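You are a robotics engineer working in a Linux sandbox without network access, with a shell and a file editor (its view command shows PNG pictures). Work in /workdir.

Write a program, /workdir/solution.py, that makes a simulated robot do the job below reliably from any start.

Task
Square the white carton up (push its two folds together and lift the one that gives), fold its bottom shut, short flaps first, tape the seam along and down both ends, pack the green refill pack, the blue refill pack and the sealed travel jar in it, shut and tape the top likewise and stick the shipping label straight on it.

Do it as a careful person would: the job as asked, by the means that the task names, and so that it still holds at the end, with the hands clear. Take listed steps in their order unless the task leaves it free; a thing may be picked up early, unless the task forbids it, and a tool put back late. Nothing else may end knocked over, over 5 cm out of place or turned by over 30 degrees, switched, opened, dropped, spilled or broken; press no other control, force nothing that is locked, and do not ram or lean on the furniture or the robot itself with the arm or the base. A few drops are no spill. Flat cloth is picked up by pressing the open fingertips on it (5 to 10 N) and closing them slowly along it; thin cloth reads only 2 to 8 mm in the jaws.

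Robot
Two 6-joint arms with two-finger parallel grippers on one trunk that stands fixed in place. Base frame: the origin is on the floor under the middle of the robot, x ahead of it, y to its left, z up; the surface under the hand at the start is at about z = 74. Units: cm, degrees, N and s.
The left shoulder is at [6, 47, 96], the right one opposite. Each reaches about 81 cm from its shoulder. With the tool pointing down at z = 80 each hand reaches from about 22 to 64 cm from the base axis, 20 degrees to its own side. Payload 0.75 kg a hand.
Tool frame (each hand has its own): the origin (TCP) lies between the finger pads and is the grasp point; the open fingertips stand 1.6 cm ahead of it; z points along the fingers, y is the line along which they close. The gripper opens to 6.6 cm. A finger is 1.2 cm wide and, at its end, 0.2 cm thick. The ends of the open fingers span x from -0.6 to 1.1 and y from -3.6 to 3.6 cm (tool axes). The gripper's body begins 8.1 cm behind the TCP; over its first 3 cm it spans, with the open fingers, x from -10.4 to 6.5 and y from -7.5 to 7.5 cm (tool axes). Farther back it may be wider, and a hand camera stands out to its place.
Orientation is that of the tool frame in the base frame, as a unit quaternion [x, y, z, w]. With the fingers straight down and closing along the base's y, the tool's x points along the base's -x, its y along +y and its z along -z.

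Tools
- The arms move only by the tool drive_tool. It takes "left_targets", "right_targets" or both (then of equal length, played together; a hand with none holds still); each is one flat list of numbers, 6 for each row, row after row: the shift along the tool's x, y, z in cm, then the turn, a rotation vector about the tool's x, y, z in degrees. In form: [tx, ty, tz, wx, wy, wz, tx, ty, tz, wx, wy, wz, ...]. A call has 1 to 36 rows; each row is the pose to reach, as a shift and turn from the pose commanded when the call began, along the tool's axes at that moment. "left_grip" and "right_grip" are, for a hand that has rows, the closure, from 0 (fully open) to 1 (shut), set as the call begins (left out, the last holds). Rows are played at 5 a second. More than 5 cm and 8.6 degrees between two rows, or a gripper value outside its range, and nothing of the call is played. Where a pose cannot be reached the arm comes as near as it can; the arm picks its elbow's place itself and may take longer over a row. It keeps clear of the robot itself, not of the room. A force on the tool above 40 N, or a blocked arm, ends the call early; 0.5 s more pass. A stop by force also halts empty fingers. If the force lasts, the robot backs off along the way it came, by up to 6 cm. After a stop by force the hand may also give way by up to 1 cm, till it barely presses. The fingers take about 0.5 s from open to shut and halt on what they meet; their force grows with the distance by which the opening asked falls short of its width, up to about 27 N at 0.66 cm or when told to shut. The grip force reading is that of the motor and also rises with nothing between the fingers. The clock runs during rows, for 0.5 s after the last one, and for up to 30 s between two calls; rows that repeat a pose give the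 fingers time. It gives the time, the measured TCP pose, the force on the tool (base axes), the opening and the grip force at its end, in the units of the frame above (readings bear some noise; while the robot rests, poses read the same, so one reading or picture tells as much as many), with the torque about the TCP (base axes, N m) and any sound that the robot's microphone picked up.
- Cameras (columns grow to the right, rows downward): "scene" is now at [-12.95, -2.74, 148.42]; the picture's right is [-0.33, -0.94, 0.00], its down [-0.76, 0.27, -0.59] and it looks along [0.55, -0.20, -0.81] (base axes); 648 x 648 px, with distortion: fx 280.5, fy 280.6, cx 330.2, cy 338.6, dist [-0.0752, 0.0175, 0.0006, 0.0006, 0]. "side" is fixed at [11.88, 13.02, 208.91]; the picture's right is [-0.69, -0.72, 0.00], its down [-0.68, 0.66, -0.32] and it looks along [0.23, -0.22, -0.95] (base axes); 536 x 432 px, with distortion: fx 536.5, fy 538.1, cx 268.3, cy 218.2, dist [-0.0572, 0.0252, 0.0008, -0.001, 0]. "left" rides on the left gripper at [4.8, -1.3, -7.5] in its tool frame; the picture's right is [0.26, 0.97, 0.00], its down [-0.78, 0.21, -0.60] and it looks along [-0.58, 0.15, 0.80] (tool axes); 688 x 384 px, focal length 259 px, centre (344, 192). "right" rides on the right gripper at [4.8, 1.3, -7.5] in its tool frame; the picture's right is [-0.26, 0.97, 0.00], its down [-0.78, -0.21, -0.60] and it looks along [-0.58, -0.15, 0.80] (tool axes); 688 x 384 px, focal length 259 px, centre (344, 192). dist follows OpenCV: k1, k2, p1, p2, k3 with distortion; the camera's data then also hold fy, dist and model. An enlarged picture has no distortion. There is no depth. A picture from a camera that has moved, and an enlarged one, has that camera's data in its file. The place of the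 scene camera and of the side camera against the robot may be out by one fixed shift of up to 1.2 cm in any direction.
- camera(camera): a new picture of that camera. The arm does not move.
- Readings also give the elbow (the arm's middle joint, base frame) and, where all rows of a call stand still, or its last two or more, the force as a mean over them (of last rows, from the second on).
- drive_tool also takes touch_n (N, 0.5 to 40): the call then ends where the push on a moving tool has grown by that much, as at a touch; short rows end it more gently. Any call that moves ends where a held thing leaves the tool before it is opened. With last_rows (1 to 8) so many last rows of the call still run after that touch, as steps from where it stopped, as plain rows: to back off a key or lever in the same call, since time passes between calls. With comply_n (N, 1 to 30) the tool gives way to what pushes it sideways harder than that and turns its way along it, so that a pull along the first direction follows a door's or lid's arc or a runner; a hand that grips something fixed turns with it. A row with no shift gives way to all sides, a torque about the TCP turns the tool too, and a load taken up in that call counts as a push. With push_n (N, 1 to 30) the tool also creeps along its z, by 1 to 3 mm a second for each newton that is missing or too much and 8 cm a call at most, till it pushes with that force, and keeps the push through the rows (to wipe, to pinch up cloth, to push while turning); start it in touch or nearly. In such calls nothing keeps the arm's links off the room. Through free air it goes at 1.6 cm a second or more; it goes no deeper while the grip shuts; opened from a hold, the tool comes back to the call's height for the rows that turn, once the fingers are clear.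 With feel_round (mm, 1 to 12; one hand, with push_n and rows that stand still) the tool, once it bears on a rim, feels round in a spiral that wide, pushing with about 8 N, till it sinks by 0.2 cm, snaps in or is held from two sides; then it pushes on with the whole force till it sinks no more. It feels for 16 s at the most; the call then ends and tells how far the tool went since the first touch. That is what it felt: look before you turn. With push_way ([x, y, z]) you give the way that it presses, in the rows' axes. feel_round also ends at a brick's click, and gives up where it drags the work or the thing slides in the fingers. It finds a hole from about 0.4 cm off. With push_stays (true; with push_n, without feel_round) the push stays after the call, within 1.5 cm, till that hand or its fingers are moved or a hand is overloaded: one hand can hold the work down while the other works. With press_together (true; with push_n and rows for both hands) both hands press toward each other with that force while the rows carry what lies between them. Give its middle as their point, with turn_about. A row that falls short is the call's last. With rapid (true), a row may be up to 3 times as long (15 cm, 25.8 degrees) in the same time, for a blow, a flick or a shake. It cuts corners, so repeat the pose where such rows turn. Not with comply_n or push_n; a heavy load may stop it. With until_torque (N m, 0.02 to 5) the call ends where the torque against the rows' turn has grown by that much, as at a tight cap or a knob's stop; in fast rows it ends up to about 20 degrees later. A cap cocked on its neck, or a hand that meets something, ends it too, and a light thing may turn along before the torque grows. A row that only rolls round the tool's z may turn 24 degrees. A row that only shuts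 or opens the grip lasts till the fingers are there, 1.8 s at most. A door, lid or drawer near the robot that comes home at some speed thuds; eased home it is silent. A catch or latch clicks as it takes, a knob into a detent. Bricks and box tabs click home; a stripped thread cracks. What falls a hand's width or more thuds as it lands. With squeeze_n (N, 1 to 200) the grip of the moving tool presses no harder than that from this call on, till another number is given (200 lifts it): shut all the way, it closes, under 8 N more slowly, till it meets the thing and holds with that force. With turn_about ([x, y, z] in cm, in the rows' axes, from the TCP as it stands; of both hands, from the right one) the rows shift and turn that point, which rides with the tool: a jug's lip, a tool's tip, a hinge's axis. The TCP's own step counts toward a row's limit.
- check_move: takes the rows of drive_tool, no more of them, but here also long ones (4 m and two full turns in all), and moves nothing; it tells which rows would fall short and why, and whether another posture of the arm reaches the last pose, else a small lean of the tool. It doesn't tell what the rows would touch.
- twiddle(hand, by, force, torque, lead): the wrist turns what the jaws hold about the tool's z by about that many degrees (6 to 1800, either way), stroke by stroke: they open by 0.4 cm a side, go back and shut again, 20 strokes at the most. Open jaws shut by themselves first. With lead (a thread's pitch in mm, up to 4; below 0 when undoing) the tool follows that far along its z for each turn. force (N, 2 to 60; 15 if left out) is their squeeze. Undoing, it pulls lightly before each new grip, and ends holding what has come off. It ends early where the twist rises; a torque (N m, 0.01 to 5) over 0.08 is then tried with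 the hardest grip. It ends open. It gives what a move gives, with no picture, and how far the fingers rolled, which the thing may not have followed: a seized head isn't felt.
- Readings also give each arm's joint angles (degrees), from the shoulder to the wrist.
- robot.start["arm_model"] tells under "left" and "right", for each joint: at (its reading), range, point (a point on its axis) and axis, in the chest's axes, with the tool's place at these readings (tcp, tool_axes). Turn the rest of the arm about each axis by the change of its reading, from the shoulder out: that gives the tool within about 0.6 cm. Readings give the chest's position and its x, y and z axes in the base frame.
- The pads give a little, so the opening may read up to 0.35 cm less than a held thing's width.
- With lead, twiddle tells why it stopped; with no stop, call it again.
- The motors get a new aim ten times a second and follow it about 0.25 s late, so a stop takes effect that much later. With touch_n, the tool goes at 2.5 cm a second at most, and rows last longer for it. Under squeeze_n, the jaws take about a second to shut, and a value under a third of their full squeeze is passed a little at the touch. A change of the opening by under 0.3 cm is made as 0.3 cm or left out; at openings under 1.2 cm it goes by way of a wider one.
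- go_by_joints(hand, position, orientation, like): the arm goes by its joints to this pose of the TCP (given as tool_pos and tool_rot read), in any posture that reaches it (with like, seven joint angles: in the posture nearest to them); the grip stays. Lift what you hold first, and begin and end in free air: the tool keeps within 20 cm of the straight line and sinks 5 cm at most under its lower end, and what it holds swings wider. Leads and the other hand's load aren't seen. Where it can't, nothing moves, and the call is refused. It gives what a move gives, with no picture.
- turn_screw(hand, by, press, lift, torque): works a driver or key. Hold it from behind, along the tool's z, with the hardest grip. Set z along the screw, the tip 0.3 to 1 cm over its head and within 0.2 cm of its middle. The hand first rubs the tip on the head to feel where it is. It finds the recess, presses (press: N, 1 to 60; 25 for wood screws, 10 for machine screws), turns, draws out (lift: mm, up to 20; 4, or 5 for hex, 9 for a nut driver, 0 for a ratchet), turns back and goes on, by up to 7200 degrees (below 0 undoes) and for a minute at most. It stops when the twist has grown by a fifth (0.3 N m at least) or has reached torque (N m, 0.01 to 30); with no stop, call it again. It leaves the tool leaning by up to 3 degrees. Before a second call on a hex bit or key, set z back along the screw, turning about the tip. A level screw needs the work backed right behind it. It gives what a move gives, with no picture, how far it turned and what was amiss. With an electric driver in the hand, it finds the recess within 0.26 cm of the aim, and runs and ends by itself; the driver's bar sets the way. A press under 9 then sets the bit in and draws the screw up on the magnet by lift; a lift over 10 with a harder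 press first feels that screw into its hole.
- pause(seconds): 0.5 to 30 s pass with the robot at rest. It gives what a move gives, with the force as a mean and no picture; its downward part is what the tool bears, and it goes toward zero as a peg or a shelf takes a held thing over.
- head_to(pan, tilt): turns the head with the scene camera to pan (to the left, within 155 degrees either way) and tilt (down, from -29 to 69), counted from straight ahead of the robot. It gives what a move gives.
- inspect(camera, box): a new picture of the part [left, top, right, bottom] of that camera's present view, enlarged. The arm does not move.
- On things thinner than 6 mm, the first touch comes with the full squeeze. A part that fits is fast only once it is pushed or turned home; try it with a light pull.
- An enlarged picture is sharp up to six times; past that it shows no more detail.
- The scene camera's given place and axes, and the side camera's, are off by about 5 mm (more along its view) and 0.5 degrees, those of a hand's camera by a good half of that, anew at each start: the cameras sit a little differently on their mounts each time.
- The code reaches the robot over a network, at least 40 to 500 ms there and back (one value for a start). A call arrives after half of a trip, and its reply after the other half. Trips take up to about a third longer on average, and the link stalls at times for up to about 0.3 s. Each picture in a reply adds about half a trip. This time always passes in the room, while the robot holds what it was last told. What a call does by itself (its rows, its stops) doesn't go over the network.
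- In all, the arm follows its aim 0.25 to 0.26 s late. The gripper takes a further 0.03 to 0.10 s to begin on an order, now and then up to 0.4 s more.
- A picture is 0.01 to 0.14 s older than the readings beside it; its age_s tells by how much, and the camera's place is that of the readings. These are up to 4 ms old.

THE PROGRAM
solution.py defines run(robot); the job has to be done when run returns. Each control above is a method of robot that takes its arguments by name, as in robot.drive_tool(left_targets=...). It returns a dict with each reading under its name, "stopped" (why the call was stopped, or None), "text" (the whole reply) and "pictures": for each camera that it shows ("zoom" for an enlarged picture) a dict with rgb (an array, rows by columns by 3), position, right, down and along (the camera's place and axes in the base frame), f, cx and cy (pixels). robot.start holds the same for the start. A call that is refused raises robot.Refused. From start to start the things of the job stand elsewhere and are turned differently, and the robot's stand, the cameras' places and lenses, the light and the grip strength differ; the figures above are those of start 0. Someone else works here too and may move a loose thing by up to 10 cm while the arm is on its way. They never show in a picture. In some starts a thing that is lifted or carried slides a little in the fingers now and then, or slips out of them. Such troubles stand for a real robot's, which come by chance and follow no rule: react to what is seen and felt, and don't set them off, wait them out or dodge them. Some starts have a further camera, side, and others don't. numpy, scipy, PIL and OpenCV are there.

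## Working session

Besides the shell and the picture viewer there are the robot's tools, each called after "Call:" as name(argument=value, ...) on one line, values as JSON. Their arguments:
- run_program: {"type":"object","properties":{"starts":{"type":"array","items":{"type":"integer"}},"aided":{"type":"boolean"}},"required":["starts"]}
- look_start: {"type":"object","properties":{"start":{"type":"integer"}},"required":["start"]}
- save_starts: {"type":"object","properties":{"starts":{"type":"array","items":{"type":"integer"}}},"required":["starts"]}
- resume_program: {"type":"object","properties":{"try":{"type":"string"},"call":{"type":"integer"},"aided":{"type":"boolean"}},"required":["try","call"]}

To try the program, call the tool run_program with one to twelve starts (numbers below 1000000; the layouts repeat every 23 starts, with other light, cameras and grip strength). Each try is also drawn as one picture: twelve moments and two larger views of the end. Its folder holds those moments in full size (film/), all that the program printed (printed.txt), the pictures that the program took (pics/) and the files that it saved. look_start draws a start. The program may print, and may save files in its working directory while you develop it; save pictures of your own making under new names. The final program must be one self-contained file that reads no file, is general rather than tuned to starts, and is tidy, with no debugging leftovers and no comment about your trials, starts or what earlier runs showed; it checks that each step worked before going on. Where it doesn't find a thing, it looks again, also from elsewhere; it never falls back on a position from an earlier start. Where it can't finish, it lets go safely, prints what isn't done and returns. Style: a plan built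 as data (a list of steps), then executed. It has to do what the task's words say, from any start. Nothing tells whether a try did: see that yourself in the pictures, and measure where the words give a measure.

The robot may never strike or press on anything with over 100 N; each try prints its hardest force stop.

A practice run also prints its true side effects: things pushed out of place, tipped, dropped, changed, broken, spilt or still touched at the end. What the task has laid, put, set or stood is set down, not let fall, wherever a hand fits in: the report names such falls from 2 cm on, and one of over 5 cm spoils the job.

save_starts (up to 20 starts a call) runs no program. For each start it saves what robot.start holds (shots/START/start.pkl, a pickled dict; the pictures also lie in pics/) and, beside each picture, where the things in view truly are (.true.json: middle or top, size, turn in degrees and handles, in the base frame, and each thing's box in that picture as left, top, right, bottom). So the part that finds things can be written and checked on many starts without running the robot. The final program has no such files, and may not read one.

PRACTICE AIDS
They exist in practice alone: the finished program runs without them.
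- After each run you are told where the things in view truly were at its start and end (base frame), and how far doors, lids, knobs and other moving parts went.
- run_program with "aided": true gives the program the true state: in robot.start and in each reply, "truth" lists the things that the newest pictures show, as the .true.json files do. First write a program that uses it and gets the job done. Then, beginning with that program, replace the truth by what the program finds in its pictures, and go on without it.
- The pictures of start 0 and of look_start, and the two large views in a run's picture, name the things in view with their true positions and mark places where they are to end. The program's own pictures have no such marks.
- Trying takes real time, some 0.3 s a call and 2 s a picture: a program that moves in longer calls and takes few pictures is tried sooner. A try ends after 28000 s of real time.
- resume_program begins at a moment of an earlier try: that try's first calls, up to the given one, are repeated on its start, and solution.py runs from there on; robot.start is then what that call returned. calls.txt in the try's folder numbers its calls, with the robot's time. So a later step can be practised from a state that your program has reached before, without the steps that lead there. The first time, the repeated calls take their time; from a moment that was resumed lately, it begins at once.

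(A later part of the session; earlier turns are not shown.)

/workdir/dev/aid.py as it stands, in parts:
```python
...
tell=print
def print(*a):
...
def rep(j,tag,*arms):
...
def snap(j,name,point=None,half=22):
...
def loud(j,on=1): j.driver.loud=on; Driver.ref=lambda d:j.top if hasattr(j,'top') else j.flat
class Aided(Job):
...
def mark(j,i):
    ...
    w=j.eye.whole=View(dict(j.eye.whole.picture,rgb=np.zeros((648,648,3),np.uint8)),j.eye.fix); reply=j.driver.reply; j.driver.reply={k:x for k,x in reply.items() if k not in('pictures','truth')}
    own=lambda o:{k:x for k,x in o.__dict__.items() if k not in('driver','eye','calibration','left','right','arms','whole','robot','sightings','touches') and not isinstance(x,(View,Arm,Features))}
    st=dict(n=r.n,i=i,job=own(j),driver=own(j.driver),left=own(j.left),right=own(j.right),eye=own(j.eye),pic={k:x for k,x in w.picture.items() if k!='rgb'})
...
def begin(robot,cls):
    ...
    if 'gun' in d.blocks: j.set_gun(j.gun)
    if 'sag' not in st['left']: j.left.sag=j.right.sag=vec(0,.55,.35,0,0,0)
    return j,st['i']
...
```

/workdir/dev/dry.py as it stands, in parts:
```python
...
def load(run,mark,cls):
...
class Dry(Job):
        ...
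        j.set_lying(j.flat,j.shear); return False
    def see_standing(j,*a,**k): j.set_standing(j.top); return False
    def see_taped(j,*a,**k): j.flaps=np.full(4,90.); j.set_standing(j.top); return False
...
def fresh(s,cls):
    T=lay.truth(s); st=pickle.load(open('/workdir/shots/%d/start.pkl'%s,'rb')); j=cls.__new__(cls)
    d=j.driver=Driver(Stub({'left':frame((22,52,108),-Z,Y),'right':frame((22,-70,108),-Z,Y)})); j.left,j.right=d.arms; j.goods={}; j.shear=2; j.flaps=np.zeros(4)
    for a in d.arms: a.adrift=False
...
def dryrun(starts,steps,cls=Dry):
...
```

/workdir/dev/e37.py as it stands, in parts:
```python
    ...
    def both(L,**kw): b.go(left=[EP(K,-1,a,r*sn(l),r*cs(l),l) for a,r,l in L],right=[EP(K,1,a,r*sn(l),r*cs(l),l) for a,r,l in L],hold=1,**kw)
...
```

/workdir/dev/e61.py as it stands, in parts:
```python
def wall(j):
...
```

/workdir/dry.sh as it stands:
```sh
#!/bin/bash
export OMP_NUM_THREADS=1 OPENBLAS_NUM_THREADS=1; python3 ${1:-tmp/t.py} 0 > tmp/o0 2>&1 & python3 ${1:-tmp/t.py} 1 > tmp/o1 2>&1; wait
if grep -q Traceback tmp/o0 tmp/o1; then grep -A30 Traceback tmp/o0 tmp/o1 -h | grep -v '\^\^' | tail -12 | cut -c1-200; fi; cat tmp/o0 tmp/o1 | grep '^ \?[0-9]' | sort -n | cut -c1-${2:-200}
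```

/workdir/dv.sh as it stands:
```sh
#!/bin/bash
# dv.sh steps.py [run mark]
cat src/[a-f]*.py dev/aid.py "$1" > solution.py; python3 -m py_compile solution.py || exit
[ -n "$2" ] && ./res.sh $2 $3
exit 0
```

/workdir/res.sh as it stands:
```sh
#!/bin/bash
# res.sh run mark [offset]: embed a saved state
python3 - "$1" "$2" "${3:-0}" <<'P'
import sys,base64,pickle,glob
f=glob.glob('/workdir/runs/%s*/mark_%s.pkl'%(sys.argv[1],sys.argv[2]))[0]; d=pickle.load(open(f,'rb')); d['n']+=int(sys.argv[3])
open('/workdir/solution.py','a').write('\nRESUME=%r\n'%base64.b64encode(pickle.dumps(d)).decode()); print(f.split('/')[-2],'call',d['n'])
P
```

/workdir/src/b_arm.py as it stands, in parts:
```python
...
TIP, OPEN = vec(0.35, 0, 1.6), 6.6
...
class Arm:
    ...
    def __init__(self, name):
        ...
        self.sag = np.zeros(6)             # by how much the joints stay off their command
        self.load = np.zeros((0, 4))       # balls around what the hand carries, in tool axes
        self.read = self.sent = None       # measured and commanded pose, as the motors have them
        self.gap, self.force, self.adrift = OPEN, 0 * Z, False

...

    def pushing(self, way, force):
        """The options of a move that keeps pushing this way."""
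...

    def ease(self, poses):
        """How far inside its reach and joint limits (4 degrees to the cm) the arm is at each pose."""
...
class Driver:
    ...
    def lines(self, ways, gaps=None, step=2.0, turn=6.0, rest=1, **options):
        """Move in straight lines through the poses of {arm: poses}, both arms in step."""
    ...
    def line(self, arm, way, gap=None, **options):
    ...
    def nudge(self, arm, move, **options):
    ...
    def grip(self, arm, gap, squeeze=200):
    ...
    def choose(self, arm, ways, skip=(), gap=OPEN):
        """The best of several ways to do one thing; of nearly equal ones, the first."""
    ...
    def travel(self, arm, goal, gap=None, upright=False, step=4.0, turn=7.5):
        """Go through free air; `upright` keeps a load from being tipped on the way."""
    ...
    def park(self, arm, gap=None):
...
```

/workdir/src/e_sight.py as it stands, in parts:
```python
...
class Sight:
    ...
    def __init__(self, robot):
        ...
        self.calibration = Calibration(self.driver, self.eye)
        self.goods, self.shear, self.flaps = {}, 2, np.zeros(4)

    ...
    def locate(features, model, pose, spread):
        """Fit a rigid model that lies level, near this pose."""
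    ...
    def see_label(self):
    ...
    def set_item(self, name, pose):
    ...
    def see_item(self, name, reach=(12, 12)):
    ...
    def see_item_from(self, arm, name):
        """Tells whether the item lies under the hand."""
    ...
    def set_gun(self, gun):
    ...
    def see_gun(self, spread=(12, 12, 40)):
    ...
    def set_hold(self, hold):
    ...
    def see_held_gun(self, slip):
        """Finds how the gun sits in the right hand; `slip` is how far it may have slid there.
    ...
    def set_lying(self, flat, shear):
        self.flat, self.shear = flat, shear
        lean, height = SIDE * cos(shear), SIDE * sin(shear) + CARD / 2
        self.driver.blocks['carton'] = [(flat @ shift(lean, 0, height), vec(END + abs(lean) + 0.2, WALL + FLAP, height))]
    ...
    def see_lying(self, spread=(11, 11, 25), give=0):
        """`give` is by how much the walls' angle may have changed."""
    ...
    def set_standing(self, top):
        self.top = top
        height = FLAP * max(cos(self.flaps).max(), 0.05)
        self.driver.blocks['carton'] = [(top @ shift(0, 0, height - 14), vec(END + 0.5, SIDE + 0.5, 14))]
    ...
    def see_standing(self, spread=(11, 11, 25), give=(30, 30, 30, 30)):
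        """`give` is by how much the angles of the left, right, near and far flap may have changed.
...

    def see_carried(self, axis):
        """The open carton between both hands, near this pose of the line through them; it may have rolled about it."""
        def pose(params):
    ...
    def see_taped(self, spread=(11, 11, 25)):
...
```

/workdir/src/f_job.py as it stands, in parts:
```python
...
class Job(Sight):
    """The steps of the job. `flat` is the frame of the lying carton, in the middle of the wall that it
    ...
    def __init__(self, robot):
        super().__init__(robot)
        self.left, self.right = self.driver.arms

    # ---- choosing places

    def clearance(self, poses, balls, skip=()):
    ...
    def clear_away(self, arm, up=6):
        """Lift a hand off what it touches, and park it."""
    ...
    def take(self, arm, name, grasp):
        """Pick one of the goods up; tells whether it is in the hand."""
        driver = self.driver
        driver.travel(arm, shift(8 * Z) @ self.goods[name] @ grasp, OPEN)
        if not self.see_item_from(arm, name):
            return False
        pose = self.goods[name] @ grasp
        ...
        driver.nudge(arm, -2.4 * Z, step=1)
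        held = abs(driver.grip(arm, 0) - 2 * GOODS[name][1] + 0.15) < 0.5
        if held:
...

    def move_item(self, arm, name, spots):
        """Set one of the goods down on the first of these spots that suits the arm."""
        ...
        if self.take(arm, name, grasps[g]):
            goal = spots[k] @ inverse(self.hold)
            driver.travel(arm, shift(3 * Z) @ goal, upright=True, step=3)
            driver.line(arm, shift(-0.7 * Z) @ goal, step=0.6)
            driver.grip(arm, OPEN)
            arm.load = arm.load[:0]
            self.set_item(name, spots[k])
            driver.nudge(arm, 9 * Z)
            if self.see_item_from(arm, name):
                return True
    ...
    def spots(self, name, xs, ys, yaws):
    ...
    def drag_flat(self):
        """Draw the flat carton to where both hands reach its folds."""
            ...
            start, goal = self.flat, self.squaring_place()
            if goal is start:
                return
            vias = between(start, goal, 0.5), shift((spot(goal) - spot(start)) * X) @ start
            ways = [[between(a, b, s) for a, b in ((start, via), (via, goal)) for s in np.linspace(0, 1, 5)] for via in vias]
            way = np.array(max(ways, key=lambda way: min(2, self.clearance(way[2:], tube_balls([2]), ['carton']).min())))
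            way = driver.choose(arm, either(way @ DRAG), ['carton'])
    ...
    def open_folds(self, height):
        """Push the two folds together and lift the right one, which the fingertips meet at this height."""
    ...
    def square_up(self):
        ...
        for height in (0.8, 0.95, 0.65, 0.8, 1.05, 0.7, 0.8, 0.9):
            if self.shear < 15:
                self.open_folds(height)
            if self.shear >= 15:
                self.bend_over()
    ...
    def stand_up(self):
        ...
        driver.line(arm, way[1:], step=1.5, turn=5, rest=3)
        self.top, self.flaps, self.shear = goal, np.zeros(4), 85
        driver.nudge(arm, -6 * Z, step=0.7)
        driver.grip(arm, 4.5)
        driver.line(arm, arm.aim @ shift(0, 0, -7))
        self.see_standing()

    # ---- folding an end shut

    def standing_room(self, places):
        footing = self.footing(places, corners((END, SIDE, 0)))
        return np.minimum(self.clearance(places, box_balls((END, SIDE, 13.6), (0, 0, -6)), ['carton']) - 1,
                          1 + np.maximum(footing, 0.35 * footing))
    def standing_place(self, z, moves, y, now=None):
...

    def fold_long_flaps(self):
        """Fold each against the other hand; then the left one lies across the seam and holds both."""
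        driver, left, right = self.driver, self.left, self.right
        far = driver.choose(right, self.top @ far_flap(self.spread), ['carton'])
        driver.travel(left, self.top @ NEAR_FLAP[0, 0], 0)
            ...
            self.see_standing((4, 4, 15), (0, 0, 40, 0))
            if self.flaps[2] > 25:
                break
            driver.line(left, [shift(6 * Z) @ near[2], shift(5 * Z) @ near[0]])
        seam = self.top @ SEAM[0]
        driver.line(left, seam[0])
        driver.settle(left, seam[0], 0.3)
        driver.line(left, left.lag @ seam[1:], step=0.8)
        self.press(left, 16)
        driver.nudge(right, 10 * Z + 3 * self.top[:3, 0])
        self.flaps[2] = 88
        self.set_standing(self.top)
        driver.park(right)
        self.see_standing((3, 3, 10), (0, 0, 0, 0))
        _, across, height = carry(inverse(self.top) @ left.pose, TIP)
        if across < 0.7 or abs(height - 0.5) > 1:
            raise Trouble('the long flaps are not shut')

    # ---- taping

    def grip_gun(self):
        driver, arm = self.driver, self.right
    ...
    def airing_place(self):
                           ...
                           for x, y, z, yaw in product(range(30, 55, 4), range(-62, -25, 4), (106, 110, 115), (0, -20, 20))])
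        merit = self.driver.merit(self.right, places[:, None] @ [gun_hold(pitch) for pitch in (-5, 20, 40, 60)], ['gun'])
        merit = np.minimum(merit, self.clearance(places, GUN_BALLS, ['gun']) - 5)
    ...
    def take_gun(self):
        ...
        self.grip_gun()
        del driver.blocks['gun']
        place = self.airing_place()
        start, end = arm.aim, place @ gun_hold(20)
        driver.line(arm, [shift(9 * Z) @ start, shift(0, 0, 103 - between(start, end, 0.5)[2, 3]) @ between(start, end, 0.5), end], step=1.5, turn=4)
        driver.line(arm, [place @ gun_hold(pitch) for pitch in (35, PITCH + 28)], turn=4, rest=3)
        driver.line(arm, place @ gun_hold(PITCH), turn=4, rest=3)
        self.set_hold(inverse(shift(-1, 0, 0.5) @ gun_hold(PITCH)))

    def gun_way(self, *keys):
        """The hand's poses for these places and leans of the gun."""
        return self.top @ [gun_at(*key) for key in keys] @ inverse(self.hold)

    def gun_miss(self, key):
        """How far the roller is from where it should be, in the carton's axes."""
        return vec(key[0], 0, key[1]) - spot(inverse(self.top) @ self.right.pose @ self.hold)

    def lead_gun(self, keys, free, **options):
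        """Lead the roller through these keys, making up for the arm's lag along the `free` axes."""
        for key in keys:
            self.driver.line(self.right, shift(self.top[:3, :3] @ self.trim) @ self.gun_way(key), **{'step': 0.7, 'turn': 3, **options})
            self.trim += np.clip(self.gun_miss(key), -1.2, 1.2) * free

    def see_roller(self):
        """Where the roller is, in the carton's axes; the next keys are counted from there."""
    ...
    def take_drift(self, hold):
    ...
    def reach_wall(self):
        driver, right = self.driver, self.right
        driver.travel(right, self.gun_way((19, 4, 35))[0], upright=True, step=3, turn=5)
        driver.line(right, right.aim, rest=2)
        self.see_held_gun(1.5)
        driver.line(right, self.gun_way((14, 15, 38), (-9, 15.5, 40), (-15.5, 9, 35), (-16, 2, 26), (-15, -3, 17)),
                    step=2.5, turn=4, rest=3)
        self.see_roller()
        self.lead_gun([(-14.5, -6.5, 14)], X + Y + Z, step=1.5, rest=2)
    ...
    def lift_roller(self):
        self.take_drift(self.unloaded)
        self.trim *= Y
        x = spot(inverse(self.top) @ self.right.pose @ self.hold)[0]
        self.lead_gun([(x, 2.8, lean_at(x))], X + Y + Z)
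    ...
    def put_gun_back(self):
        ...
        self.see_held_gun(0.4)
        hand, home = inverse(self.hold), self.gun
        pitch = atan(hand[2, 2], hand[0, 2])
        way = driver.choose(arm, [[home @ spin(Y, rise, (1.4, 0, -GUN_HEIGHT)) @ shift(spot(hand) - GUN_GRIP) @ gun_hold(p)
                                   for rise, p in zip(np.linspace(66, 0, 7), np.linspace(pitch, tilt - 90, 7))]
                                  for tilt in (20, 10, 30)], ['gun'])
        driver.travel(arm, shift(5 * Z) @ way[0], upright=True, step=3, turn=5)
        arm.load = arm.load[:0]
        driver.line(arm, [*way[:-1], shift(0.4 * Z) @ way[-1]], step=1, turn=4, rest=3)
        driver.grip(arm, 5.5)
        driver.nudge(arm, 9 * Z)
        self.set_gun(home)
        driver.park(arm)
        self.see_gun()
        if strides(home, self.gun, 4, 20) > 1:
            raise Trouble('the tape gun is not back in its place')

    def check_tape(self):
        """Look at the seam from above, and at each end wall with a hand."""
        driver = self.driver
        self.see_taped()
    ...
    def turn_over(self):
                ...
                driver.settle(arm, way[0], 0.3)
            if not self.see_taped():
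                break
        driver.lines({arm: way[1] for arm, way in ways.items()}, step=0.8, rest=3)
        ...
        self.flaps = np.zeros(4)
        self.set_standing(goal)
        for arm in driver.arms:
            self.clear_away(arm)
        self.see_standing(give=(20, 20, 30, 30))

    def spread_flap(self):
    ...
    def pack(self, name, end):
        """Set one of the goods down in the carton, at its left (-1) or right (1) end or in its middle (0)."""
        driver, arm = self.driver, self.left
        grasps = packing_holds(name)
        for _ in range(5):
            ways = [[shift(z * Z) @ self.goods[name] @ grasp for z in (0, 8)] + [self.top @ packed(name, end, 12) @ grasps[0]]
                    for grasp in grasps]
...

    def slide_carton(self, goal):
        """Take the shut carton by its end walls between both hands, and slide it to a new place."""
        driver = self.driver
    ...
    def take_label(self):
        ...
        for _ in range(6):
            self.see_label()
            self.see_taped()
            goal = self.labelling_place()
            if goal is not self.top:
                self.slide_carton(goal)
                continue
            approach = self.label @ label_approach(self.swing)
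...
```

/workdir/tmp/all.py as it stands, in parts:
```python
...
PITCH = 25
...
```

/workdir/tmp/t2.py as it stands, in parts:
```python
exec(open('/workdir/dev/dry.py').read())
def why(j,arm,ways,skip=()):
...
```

```bash
cd /workdir; cp -r src tmp/src_1830; sed -n 1,24p src/a_geo.py; cat > tmp/p.py <<'E'
exec(open('tmp/ed.py').read())
F='src/f_job.py'
sub('src/b_arm.py','''        self.load = np.zeros((0, 4))       # balls around what the hand carries, in tool axes
''','''        self.thing = None                  # the name of what the hand holds
        self.load = np.zeros((0, 4))       # balls around it, in tool axes
''')
sub('src/b_arm.py','''    def pushing(self, way, force):''','''    def unload(self):
        self.thing, self.load = None, self.load[:0]

    def pushing(self, way, force):''')
# goods
cut(F,"        held = abs(driver.grip(arm, 0)","    def move_item",'''        if abs(driver.grip(arm, 0) - 2 * GOODS[name][1] + 0.15) < 0.5:
            self.hold = inverse(arm.pose) @ self.goods[name]
            if driver.nudge(arm, 4 * Z, step=1):
                del driver.blocks[name]
                arm.thing, arm.load = name, placed(self.hold, box_balls(GOODS[name]))
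                return True
        driver.line(arm, shift(4 * Z) @ arm.aim, OPEN, step=1)
        return False

    def set_down(self, arm, place):
        """Stand the held one of the goods on the table."""
        driver, goal = self.driver, place @ inverse(self.hold)
        driver.travel(arm, shift(3 * Z) @ goal, upright=True, step=3)
        driver.line(arm, shift(-0.7 * Z) @ goal, step=0.6)
        driver.grip(arm, OPEN)
        self.set_item(arm.thing, place)
        arm.unload()
        driver.nudge(arm, 9 * Z)

''')
cut(F,"            goal = spots[k] @ inverse(self.hold)","            if self.see_item_from(arm, name):",'''            self.set_down(arm, spots[k])
''')
sub(F,'''        driver.grip(arm, OPEN)
        arm.load = arm.load[:0]
        driver.line(arm, [shift(z * Z) @ self.top @ place for z in (4, 14)]''','''        driver.grip(arm, OPEN)
        arm.unload()
        driver.line(arm, [shift(z * Z) @ self.top @ place for z in (4, 14)]''')
# squaring
sub(F,'''            if goal is start:
                return
''','''            if goal is start:
                return
            if self.left.pose[2, 3] < TABLE + 10:
                self.clear_away(self.left)
''')
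sub(F,'''            if self.shear < 15:
                self.open_folds(height)''','''            if self.shear < 15:
                self.drag_flat()
                self.open_folds(height)''')
sub(F,'''        self.see_standing()

    # ---- folding''','''        self.see_standing()
        if self.quality < 0.4:
            self.tell_stance()
        if not self.stands:
            raise Trouble('the carton does not stand')

    # ---- folding''')
sub(F,'''        self.top, self.flaps, self.shear = goal, np.zeros(4), 85
''','''        self.flaps, self.shear = np.zeros(4), 85
        self.set_standing(goal)
''')
# long flaps
cut(F,"    def fold_long_flaps(self):","        far = driver.choose",'''    def fold_long_flaps(self):
        """Fold each against the other hand; the right one holds the far flap down."""
        driver, left, right = self.driver, self.left, self.right
''')
sub(F,'''            if self.flaps[2] > 25:
                break
            driver.line(left, [shift(6 * Z) @ near[2], shift(5 * Z) @ near[0]])
        seam = self.top @ SEAM[0]
        driver.line(left, seam[0])
''','''            if self.flaps[2] > 25:
                return
            driver.line(left, [shift(6 * Z) @ near[2], shift(5 * Z) @ near[0]])
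        raise Trouble('the near flap does not fold')

    def shut_long_flaps(self):
        """Fold them unless tape holds them already; then the left hand lies across the seam and holds both."""
        driver, left, right = self.driver, self.left, self.right
        for _ in range(3):
            goal = self.closing_place(self.top[2, 3], now=self.top)
            if goal is self.top:
                break
            self.slide_carton(goal, lambda: self.see_standing(give=(0, 0, 0, 0)))
        if self.flaps[2:].min() < 80:
            self.fold_long_flaps()
        else:
            driver.travel(left, self.top @ SEAM[0, 0], 0)
        seam = self.top @ SEAM[0]
        driver.line(left, seam[0])
''')
sub(F,'''    def slide_carton(self, goal):
        """Take the shut carton by its end walls between both hands, and slide it to a new place."""''','''    def slide_carton(self, goal, has_moved):
        """Take the carton by its end walls between both hands, and slide it to a new place."""''')
sub(F,'''        if not self.see_taped():
            driver.lines({arm: arm.lag @ way[1]''','''        if not has_moved():
            driver.lines({arm: arm.lag @ way[1]''')
sub(F,'''            self.set_standing(goal)
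        for arm in driver.arms:
            driver.park(arm)
''','''            self.set_standing(goal)
        for arm in driver.arms:
            driver.park(arm)
        has_moved()
''')
sub(F,'''            self.see_label()
            self.see_taped()
            goal = self.labelling_place()
            if goal is not self.top:
                self.slide_carton(goal)
''','''            self.see_label()
            goal = self.labelling_place()
            if goal is not self.top:
                self.slide_carton(goal, self.see_taped)
''')
sub(F,'''        driver, arm = self.driver, self.left
        for _ in range(6):
            self.see_label()''','''        driver, arm = self.driver, self.left
        self.see_taped()
        for _ in range(6):
            self.see_label()''')
# gun
cut(F,"        del driver.blocks['gun']\n","    def gun_way",'''        del driver.blocks['gun']
        place, swing, arm.thing = self.airing_place(), PITCH + 28, 'gun'
        start, end = arm.aim, place @ gun_hold(20)
        self.set_hold(inverse(end) @ place)
        driver.line(arm, [shift(9 * Z) @ start, shift(0, 0, 103 - between(start, end, 0.5)[2, 3]) @ between(start, end, 0.5), end], step=1.5, turn=4)
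        for tries_left in 2, 1, 0:
            driver.line(arm, [place @ gun_hold(pitch) for pitch in (35, swing)], turn=4, rest=3)
            driver.line(arm, place @ gun_hold(PITCH), turn=4, rest=3)
            self.set_hold(inverse(shift(-1, 0, 0.5) @ gun_hold(PITCH)))
            driver.travel(arm, self.gun_way((19, 4, 35))[0], upright=True, step=3, turn=5)
            driver.line(arm, arm.aim, rest=2)
            self.see_held_gun(1.5)
            swing += PITCH - self.pitch
            if self.pitch > PITCH - 8 or not tries_left or arm.ease(place @ gun_hold(swing)) < -1:
                return
            driver.travel(arm, place @ gun_hold(PITCH), upright=True, step=3, turn=5)

    @property
    def pitch(self):
        """The angle between the fingers and the held gun's handle."""
        return atan(self.hold[2, 2], self.hold[2, 0])

''')
sub(F,'''        driver, right = self.driver, self.right
        driver.travel(right, self.gun_way((19, 4, 35))[0], upright=True, step=3, turn=5)
        driver.line(right, right.aim, rest=2)
        self.see_held_gun(1.5)
        driver.line(right, self.gun_way((14, 15, 38), (-9, 15.5, 40), (-15.5, 9, 35), (-16, 2, 26), (-15, -3, 17)),
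                    step=2.5, turn=4, rest=3)
''','''        """Carry the gun over the left hand to the left end wall."""
        way = self.gun_way((14, 15, 38), (-9, 15.5, 40), (-15.5, 9, 35), (-16, 2, 26), (-15, -3, 17))
        self.driver.line(self.right, way, step=2.5, turn=4, rest=3)
''')
sub(F,'(-5, 20, 40, 60)]','(-5, 20, 45, 68)]')
sub(F,'''        self.take_drift(self.unloaded)
        self.trim *= Y
        x = spot(''','''        self.driver.nudge(self.right, 3 * Z, step=0.7)
        self.take_drift(self.unloaded)
        self.trim *= Y
        x = spot(''')
cut(F,"        hand, home = inverse(self.hold), self.gun","    def check_tape",'''        hand, home = inverse(self.hold), self.gun
        way = driver.choose(arm, [[home @ spin(Y, rise, (1.4, 0, -GUN_HEIGHT)) @ shift(spot(hand) - GUN_GRIP) @ gun_hold(pitch)
                                   for rise, pitch in zip(np.linspace(66, 0, 7), np.linspace(self.pitch, tilt - 90, 7))]
                                  for tilt in (20, 10, 30)], ['gun'])
        driver.travel(arm, shift(5 * Z) @ way[0], upright=True, step=3, turn=5)
        driver.line(arm, [*way[:-1], shift(0.4 * Z) @ way[-1]], step=1, turn=4, rest=3)
        for _ in range(3):
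            driver.grip(arm, 5.5)
            arm.unload()
            self.set_gun(home)
            self.clear_away(arm, 9)
            self.see_gun()
            if strides(home, self.gun, 3, 15) < 1:
                return
            self.grip_gun()
            driver.line(arm, shift(0.5 * Z) @ home @ inverse(self.gun) @ arm.aim, step=1, turn=3, rest=3)
        raise Trouble('the tape gun is not back in its place')

''')
sub(F,'''        driver = self.driver
        goal = self.standing_place(ON_BOTTOM, [''','''        driver = self.driver
        if self.top[2, 3] < ON_BOTTOM + 1:
            return self.see_standing()
        goal = self.standing_place(ON_BOTTOM, [''')
sub(F,'''            arm.load = arm.load[:0]
            if self.locate(''','''            arm.unload()
            if self.locate(''')
open(F,'a').write('''
    # ---- getting out of trouble

    def withdraw(self, arm):
        """Lift a hand off its work, put back what it holds, and park it."""
        driver, thing = self.driver, arm.thing
        if thing is None or arm.gap < 1.2:
            arm.unload()
            driver.grip(arm, max(arm.gap, 3))
        inward = unit((arm.shoulder - spot(arm.aim)) * (X + Y))
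        lifts = np.array([shift(10 * Z + reach * inward) @ arm.aim for reach in (0, 3, 6, 10)])
        if arm.pose[2, 3] < ON_FLAPS + 10 or arm.thing == 'gun':
            driver.line(arm, lifts[np.argmax(np.minimum(arm.ease(lifts), 0))], step=1)
        if arm.thing == 'gun':
            self.put_gun_back()
        elif arm.thing:
            self.set_down(arm, self.goods[thing])
        driver.park(arm)
        if thing in GOODS:
            self.see_item(thing)

    def recover(self):
        """Bring both hands to rest and look at the carton anew; tells whether the hands are at rest."""
        busy = [self.right, self.left]
        for arm in busy * 2:
            with suppress(*self.troubles):
                if arm in busy:
                    self.withdraw(arm)
                    busy.remove(arm)
        with suppress(*self.troubles):
            if self.stands:
                self.see_standing(give=(60, 60, 60, 60))
            elif 'unseen' not in self.driver.blocks:
                self.see_lying(give=45)
        return not busy


# ---------------------------------------------------------------- the plan
# Each step is what it does and its actions. After a trouble the hands let go, and the step begins anew.

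def shutting(end):
    return [(f'fold the short flaps of the {end}', [(Job.fold_short_flaps,)]),
            (f'shut and tape the {end}', [(Job.shut_long_flaps,), (Job.take_gun,), (Job.reach_wall,), (Job.tape_left_wall,),
                                          (Job.tape_top,), (Job.tape_right_wall,), (Job.put_gun_back,), (Job.check_tape,)])]


PLAN = [('find the things', [(Job.survey,)]),
        ('make room for the carton', [(Job.clear_goods,)]),
        ('square the carton up', [(Job.square_up,)]),
        ('stand it with its bottom up', [(Job.stand_up,)]),
        *shutting('bottom'),
        ('turn it over', [(Job.turn_over,)]),
        ('spread its far flap', [(Job.spread_flap,)]),
        ('pack the green refill pack', [(Job.pack, 'green pack', -1)]),
        ('pack the blue refill pack', [(Job.pack, 'blue pack', 1)]),
        ('pack the travel jar', [(Job.pack, 'jar', 0)]),
        *shutting('top'),
        ('stick the label on', [(Job.take_label,), (Job.lay_label,), (Job.press_label,)])]
TRIES = 4


def carry_out(job, title, actions):
    """Tells whether the step was done."""
    for _ in range(TRIES):
        try:
            for action, *arguments in actions:
                action(job, *arguments)
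            return True
        except job.troubles as trouble:
            print(f'Could not {title}: {trouble}.')
            if not job.recover():
                break
    return False


def execute(job, plan):
    for number, (title, actions) in enumerate(plan):
        if not carry_out(job, title, actions):
            print('Not done:', '; '.join(title for title, _ in plan[number:]))
            return
    print('The carton is packed, taped and labelled.')


def run(robot):
    execute(Job(robot), PLAN)
''')
sub(F,'''        self.left, self.right = self.driver.arms

''','''        self.left, self.right = self.driver.arms
        self.troubles = Trouble, robot.Refused

''')
S='src/e_sight.py'
sub(S,"self.goods, self.shear, self.flaps = {}, 2, np.zeros(4)","self.goods, self.shear, self.flaps, self.stands = {}, 2, np.zeros(4), False")
sub(S,"        self.flat, self.shear = flat, shear\n","        self.flat, self.shear, self.stands = flat, shear, False\n")
sub(S,"        self.top = top\n","        self.top, self.stands = top, True\n")
sub(S,'''    def see_carried(self''','''    def tell_stance(self):
        """Whether the carton that was just seen standing rather lies."""
        standing, top = self.quality, self.top
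        with suppress(Trouble):
            self.see_lying((16, 16, 45))
        if self.quality < standing + 0.1:
            self.set_standing(top)

    def see_carried(self''')
sub('src/a_geo.py','from functools','from contextlib import suppress\nfrom functools')
E
python3 tmp/p.py; grep -n 'arm.load\[:0\]' src/*.py
```

```text
"""Square, shut, tape, pack and label a carton with two arms and the scene camera.

Lengths are in cm and angles in degrees; a pose is a 4 x 4 matrix in the base frame.
The job is the list PLAN at the end of this file.
"""
from itertools import product

import cv2
import numpy as np
from scipy.optimize import least_squares
from scipy.sparse.csgraph import dijkstra
from scipy.spatial.transform import Rotation

X, Y, Z = np.eye(3)
TABLE = 74.0


class Trouble(Exception):
    """A step did not come out as it should."""


# ---------------------------------------------------------------- geometry

def vec(*values):Traceback (most recent call last):
  File "/workdir/tmp/p.py", line 297, in <module>
    sub('src/a_geo.py','from functools','from contextlib import suppress\nfrom functools')
    ~~~^^^^^^^^^^^^^^^^^^^^^^^^^^^^^^^^^^^^^^^^^^^^^^^^^^^^^^^^^^^^^^^^^^^^^^^^^^^^^^^^^^^
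  File "<string>", line 2, in sub
AssertionError: ('/workdir/src/a_geo.py', 'from functools')
```

```bash
cd /workdir; cat > tmp/p.py <<'E'
exec(open('tmp/ed.py').read())
sub('src/a_geo.py','from itertools','from contextlib import suppress\nfrom itertools')
A='dev/aid.py'
sub(A,"    if 'sag' not in st['left']:","    j.troubles=Trouble,robot.Refused; j.__dict__.setdefault('stands',hasattr(j,'top'))\n    if 'sag' not in st['left']:")
sub(A,"'robot','sightings','touches')","'robot','sightings','touches','troubles')")
sub(A,"def run(robot):\n    j,i0=begin(robot,Aided); loud(j,0)\n",'''def run_plan(j,i0):
    import traceback
    plan=[]; n=0; skip=[i0]
    def wrapped(i,name):
        def act(j,*args):
            if i<skip[0]: return
            skip[0]=0; t0=time.process_time(); loud(j,name in globals().get('LOUD',()))
            try: getattr(j,name)(*args)
            except Exception as e:
                m=('TROUBLE',i+1,name,args,repr(e)[:150],[(f.name,f.lineno) for f in traceback.extract_tb(e.__traceback__)[1:]][-3:],'call',j.driver.robot.n); print(*m)
                if globals().get('QUIET'): tell(*m)
                rep(j,'at'); snap(j,'trouble',point=None if hasattr(j,'flat') else vec(40,0,74),half=35); raise
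            mark(j,i+1); print('#%d %s done: call %d t=%.0f cpu %.0f margin %.1f rss %d'%(i+1,name,j.driver.robot.n,j.driver.robot.time,time.process_time()-t0,getattr(j,'margin',0),__import__('resource').getrusage(0).ru_maxrss//1024))
        return act
    for title,actions in PLAN:
        new=[(wrapped(n+k,a[0].__name__),*a[1:]) for k,a in enumerate(actions) if n+k<globals().get('UPTO',99)]; n+=len(actions)
        if new: plan.append((title,new))
    execute(j,plan); tell('end',j.driver.robot.n,open('log.txt').read().split('\\n')[-2][:100])
def _wd(j,arm):
    try: Job.withdraw(j,arm); print('   withdrawn',arm.name)
    except Exception as e:
        import traceback; print('   WITHDRAW',arm.name,repr(e)[:100],[(f.name,f.lineno) for f in traceback.extract_tb(e.__traceback__)[1:]][-3:]); raise
Aided.withdraw=_wd
def run(robot):
    j,i0=begin(robot,Aided); loud(j,0)
    if 'STEPS' not in globals(): return run_plan(j,globals().get('FROM',i0))
''')
open('dev/s1.py','w').write("LOUD=()\nQUIET=1\n")
sub('dev/dry.py',"j.goods={}; j.shear=2;","j.goods={}; j.stands=False; j.shear=2;")
sub('dev/dry.py',"def see_standing(j,*a,**k): j.set_standing(j.top); return False","def see_standing(j,*a,**k): j.quality=1; j.set_standing(j.top); return False")
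E
python3 tmp/p.py; cat tmp/t.py; cat tmp/t2.py | head -30
```

```text
exec(open('/workdir/tmp/t2.py').read())
CLOSE=[('fold_short_flaps',),('fold_long_flaps',),('take_gun',),('reach_wall',),('tape_left_wall',),('tape_top',),('tape_right_wall',),('put_gun_back',),('check_tape',)]
STEPS=[('clear_goods',),('drag_flat',),('square_up',),('stand_up',),*CLOSE,('turn_over',),('spread_flap',),('pack','green pack',-1),('pack','blue pack',1),('pack','jar',0),*CLOSE,('take_label',),('lay_label',),('press_label',)]
import os
dryrun([s for s in eval(os.environ.get('S','range(23)')) ][int(sys.argv[1])::2],STEPS)
import resource; print('99 rss',resource.getrusage(resource.RUSAGE_SELF).ru_maxrss//1024)
exec(open('/workdir/dev/dry.py').read())
def why(j,arm,ways,skip=()):
    ways=np.array(ways); d=j.driver
    for w in ways.reshape(-1,*ways.shape[-3:]):
        b=arm.balls(w,OPEN); g={n:box_gap(x,b).min() for n,x in [*[('body%d'%k,(x[0],x[1]+1.5)) for k,x in enumerate(BODY)],*[(n+'.'*k,x) for n,xs in d.blocks.items() if n not in skip for k,x in enumerate(xs)]] if n not in skip}; g['table']=(b[...,6:,2]-b[...,6:,3]).min()-74; n=min(g,key=g.get)
        print('  ease',arm.ease(w),'q5',arm.joints(w)[:,4].round(),'q6',arm.joints(w)[:,5].round(),'r',norm(arm.wrist(w)).round(),n,'%.1f'%g[n])
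def tell(j):
    arm,goal,gap,up=j.driver.last; d=j.driver; o=d.other(arm)
    for n,p in(('from',arm.aim),('to',goal)):
        b=arm.balls(p,gap); g={n:box_gap(x,b).min() for n,x in [*[('body%d'%k,(x[0],x[1]+1.5)) for k,x in enumerate(BODY)],*[(n+'.'*k,x) for n,xs in d.blocks.items() for k,x in enumerate(xs)]]}; g['table']=(b[:,2]-b[:,3]).min()-74; g['other']=ball_gap(b,o.balls(o.pose))-1
        print('  ',arm.name,n,spot(p),'z',p[:3,2],'q',arm.joints(p).round(),'ease %.1f'%arm.ease(p),{k:round(v,1) for k,v in g.items() if v<3})
```

```bash
cd /workdir; cat > tmp/t.py <<'E'
exec(open('/workdir/tmp/t2.py').read())
STEPS=[(a[0].__name__,*a[1:]) for t,acts in PLAN[1:] for a in acts]
import os
dryrun([s for s in eval(os.environ.get('S','range(23)')) ][int(sys.argv[1])::2],STEPS)
E
S="[0,1,2,3,4,5]" ./dry.sh tmp/t.py 330
```

```text
 0 e25 squar m0.8 stand m0.8 fold_ m0.8 shut_ m0.8 turn_ m1.5 fold_ m0.6 shut_ m0.6 take_ m2.4 t968 cpu29
 1 e25 squar m1.3 stand m0.8 fold_ m0.8 shut_ m0.8 turn_ m1.5 fold_ m0.4 shut_ m0.4 take_ m2.5 t980 cpu35
 2 e24 squar m0.8 stand m1.1 fold_ m1.1 shut_ m1.1 turn_ m1.5 fold_ m0.1 shut_ m0.1 take_ m2.5 t927 cpu21
 3 e22 squar m-0.3 stand m1.2 fold_ m1.2 shut_ m1.2 turn_ m1.5 fold_ m-0.4 shut_ m-0.4 take_ m2.5 t945 cpu29
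 4 e23 squar m1.3 stand m1.2 fold_ m1.2 shut_ m1.2 turn_ m1.5 fold_ m-0.3 shut_ m-0.3 take_ m2.5 t940 cpu26
 5 e22 squar m1.7 stand m1.3 fold_ m1.3 shut_ m1.3 turn_ m1.6 fold_ m-0.7 shut_ m-0.7 take_ m2.4 t933 cpu24
```

```bash
cd /workdir; ./dv.sh dev/s1.py
```

```text
(no output)
```

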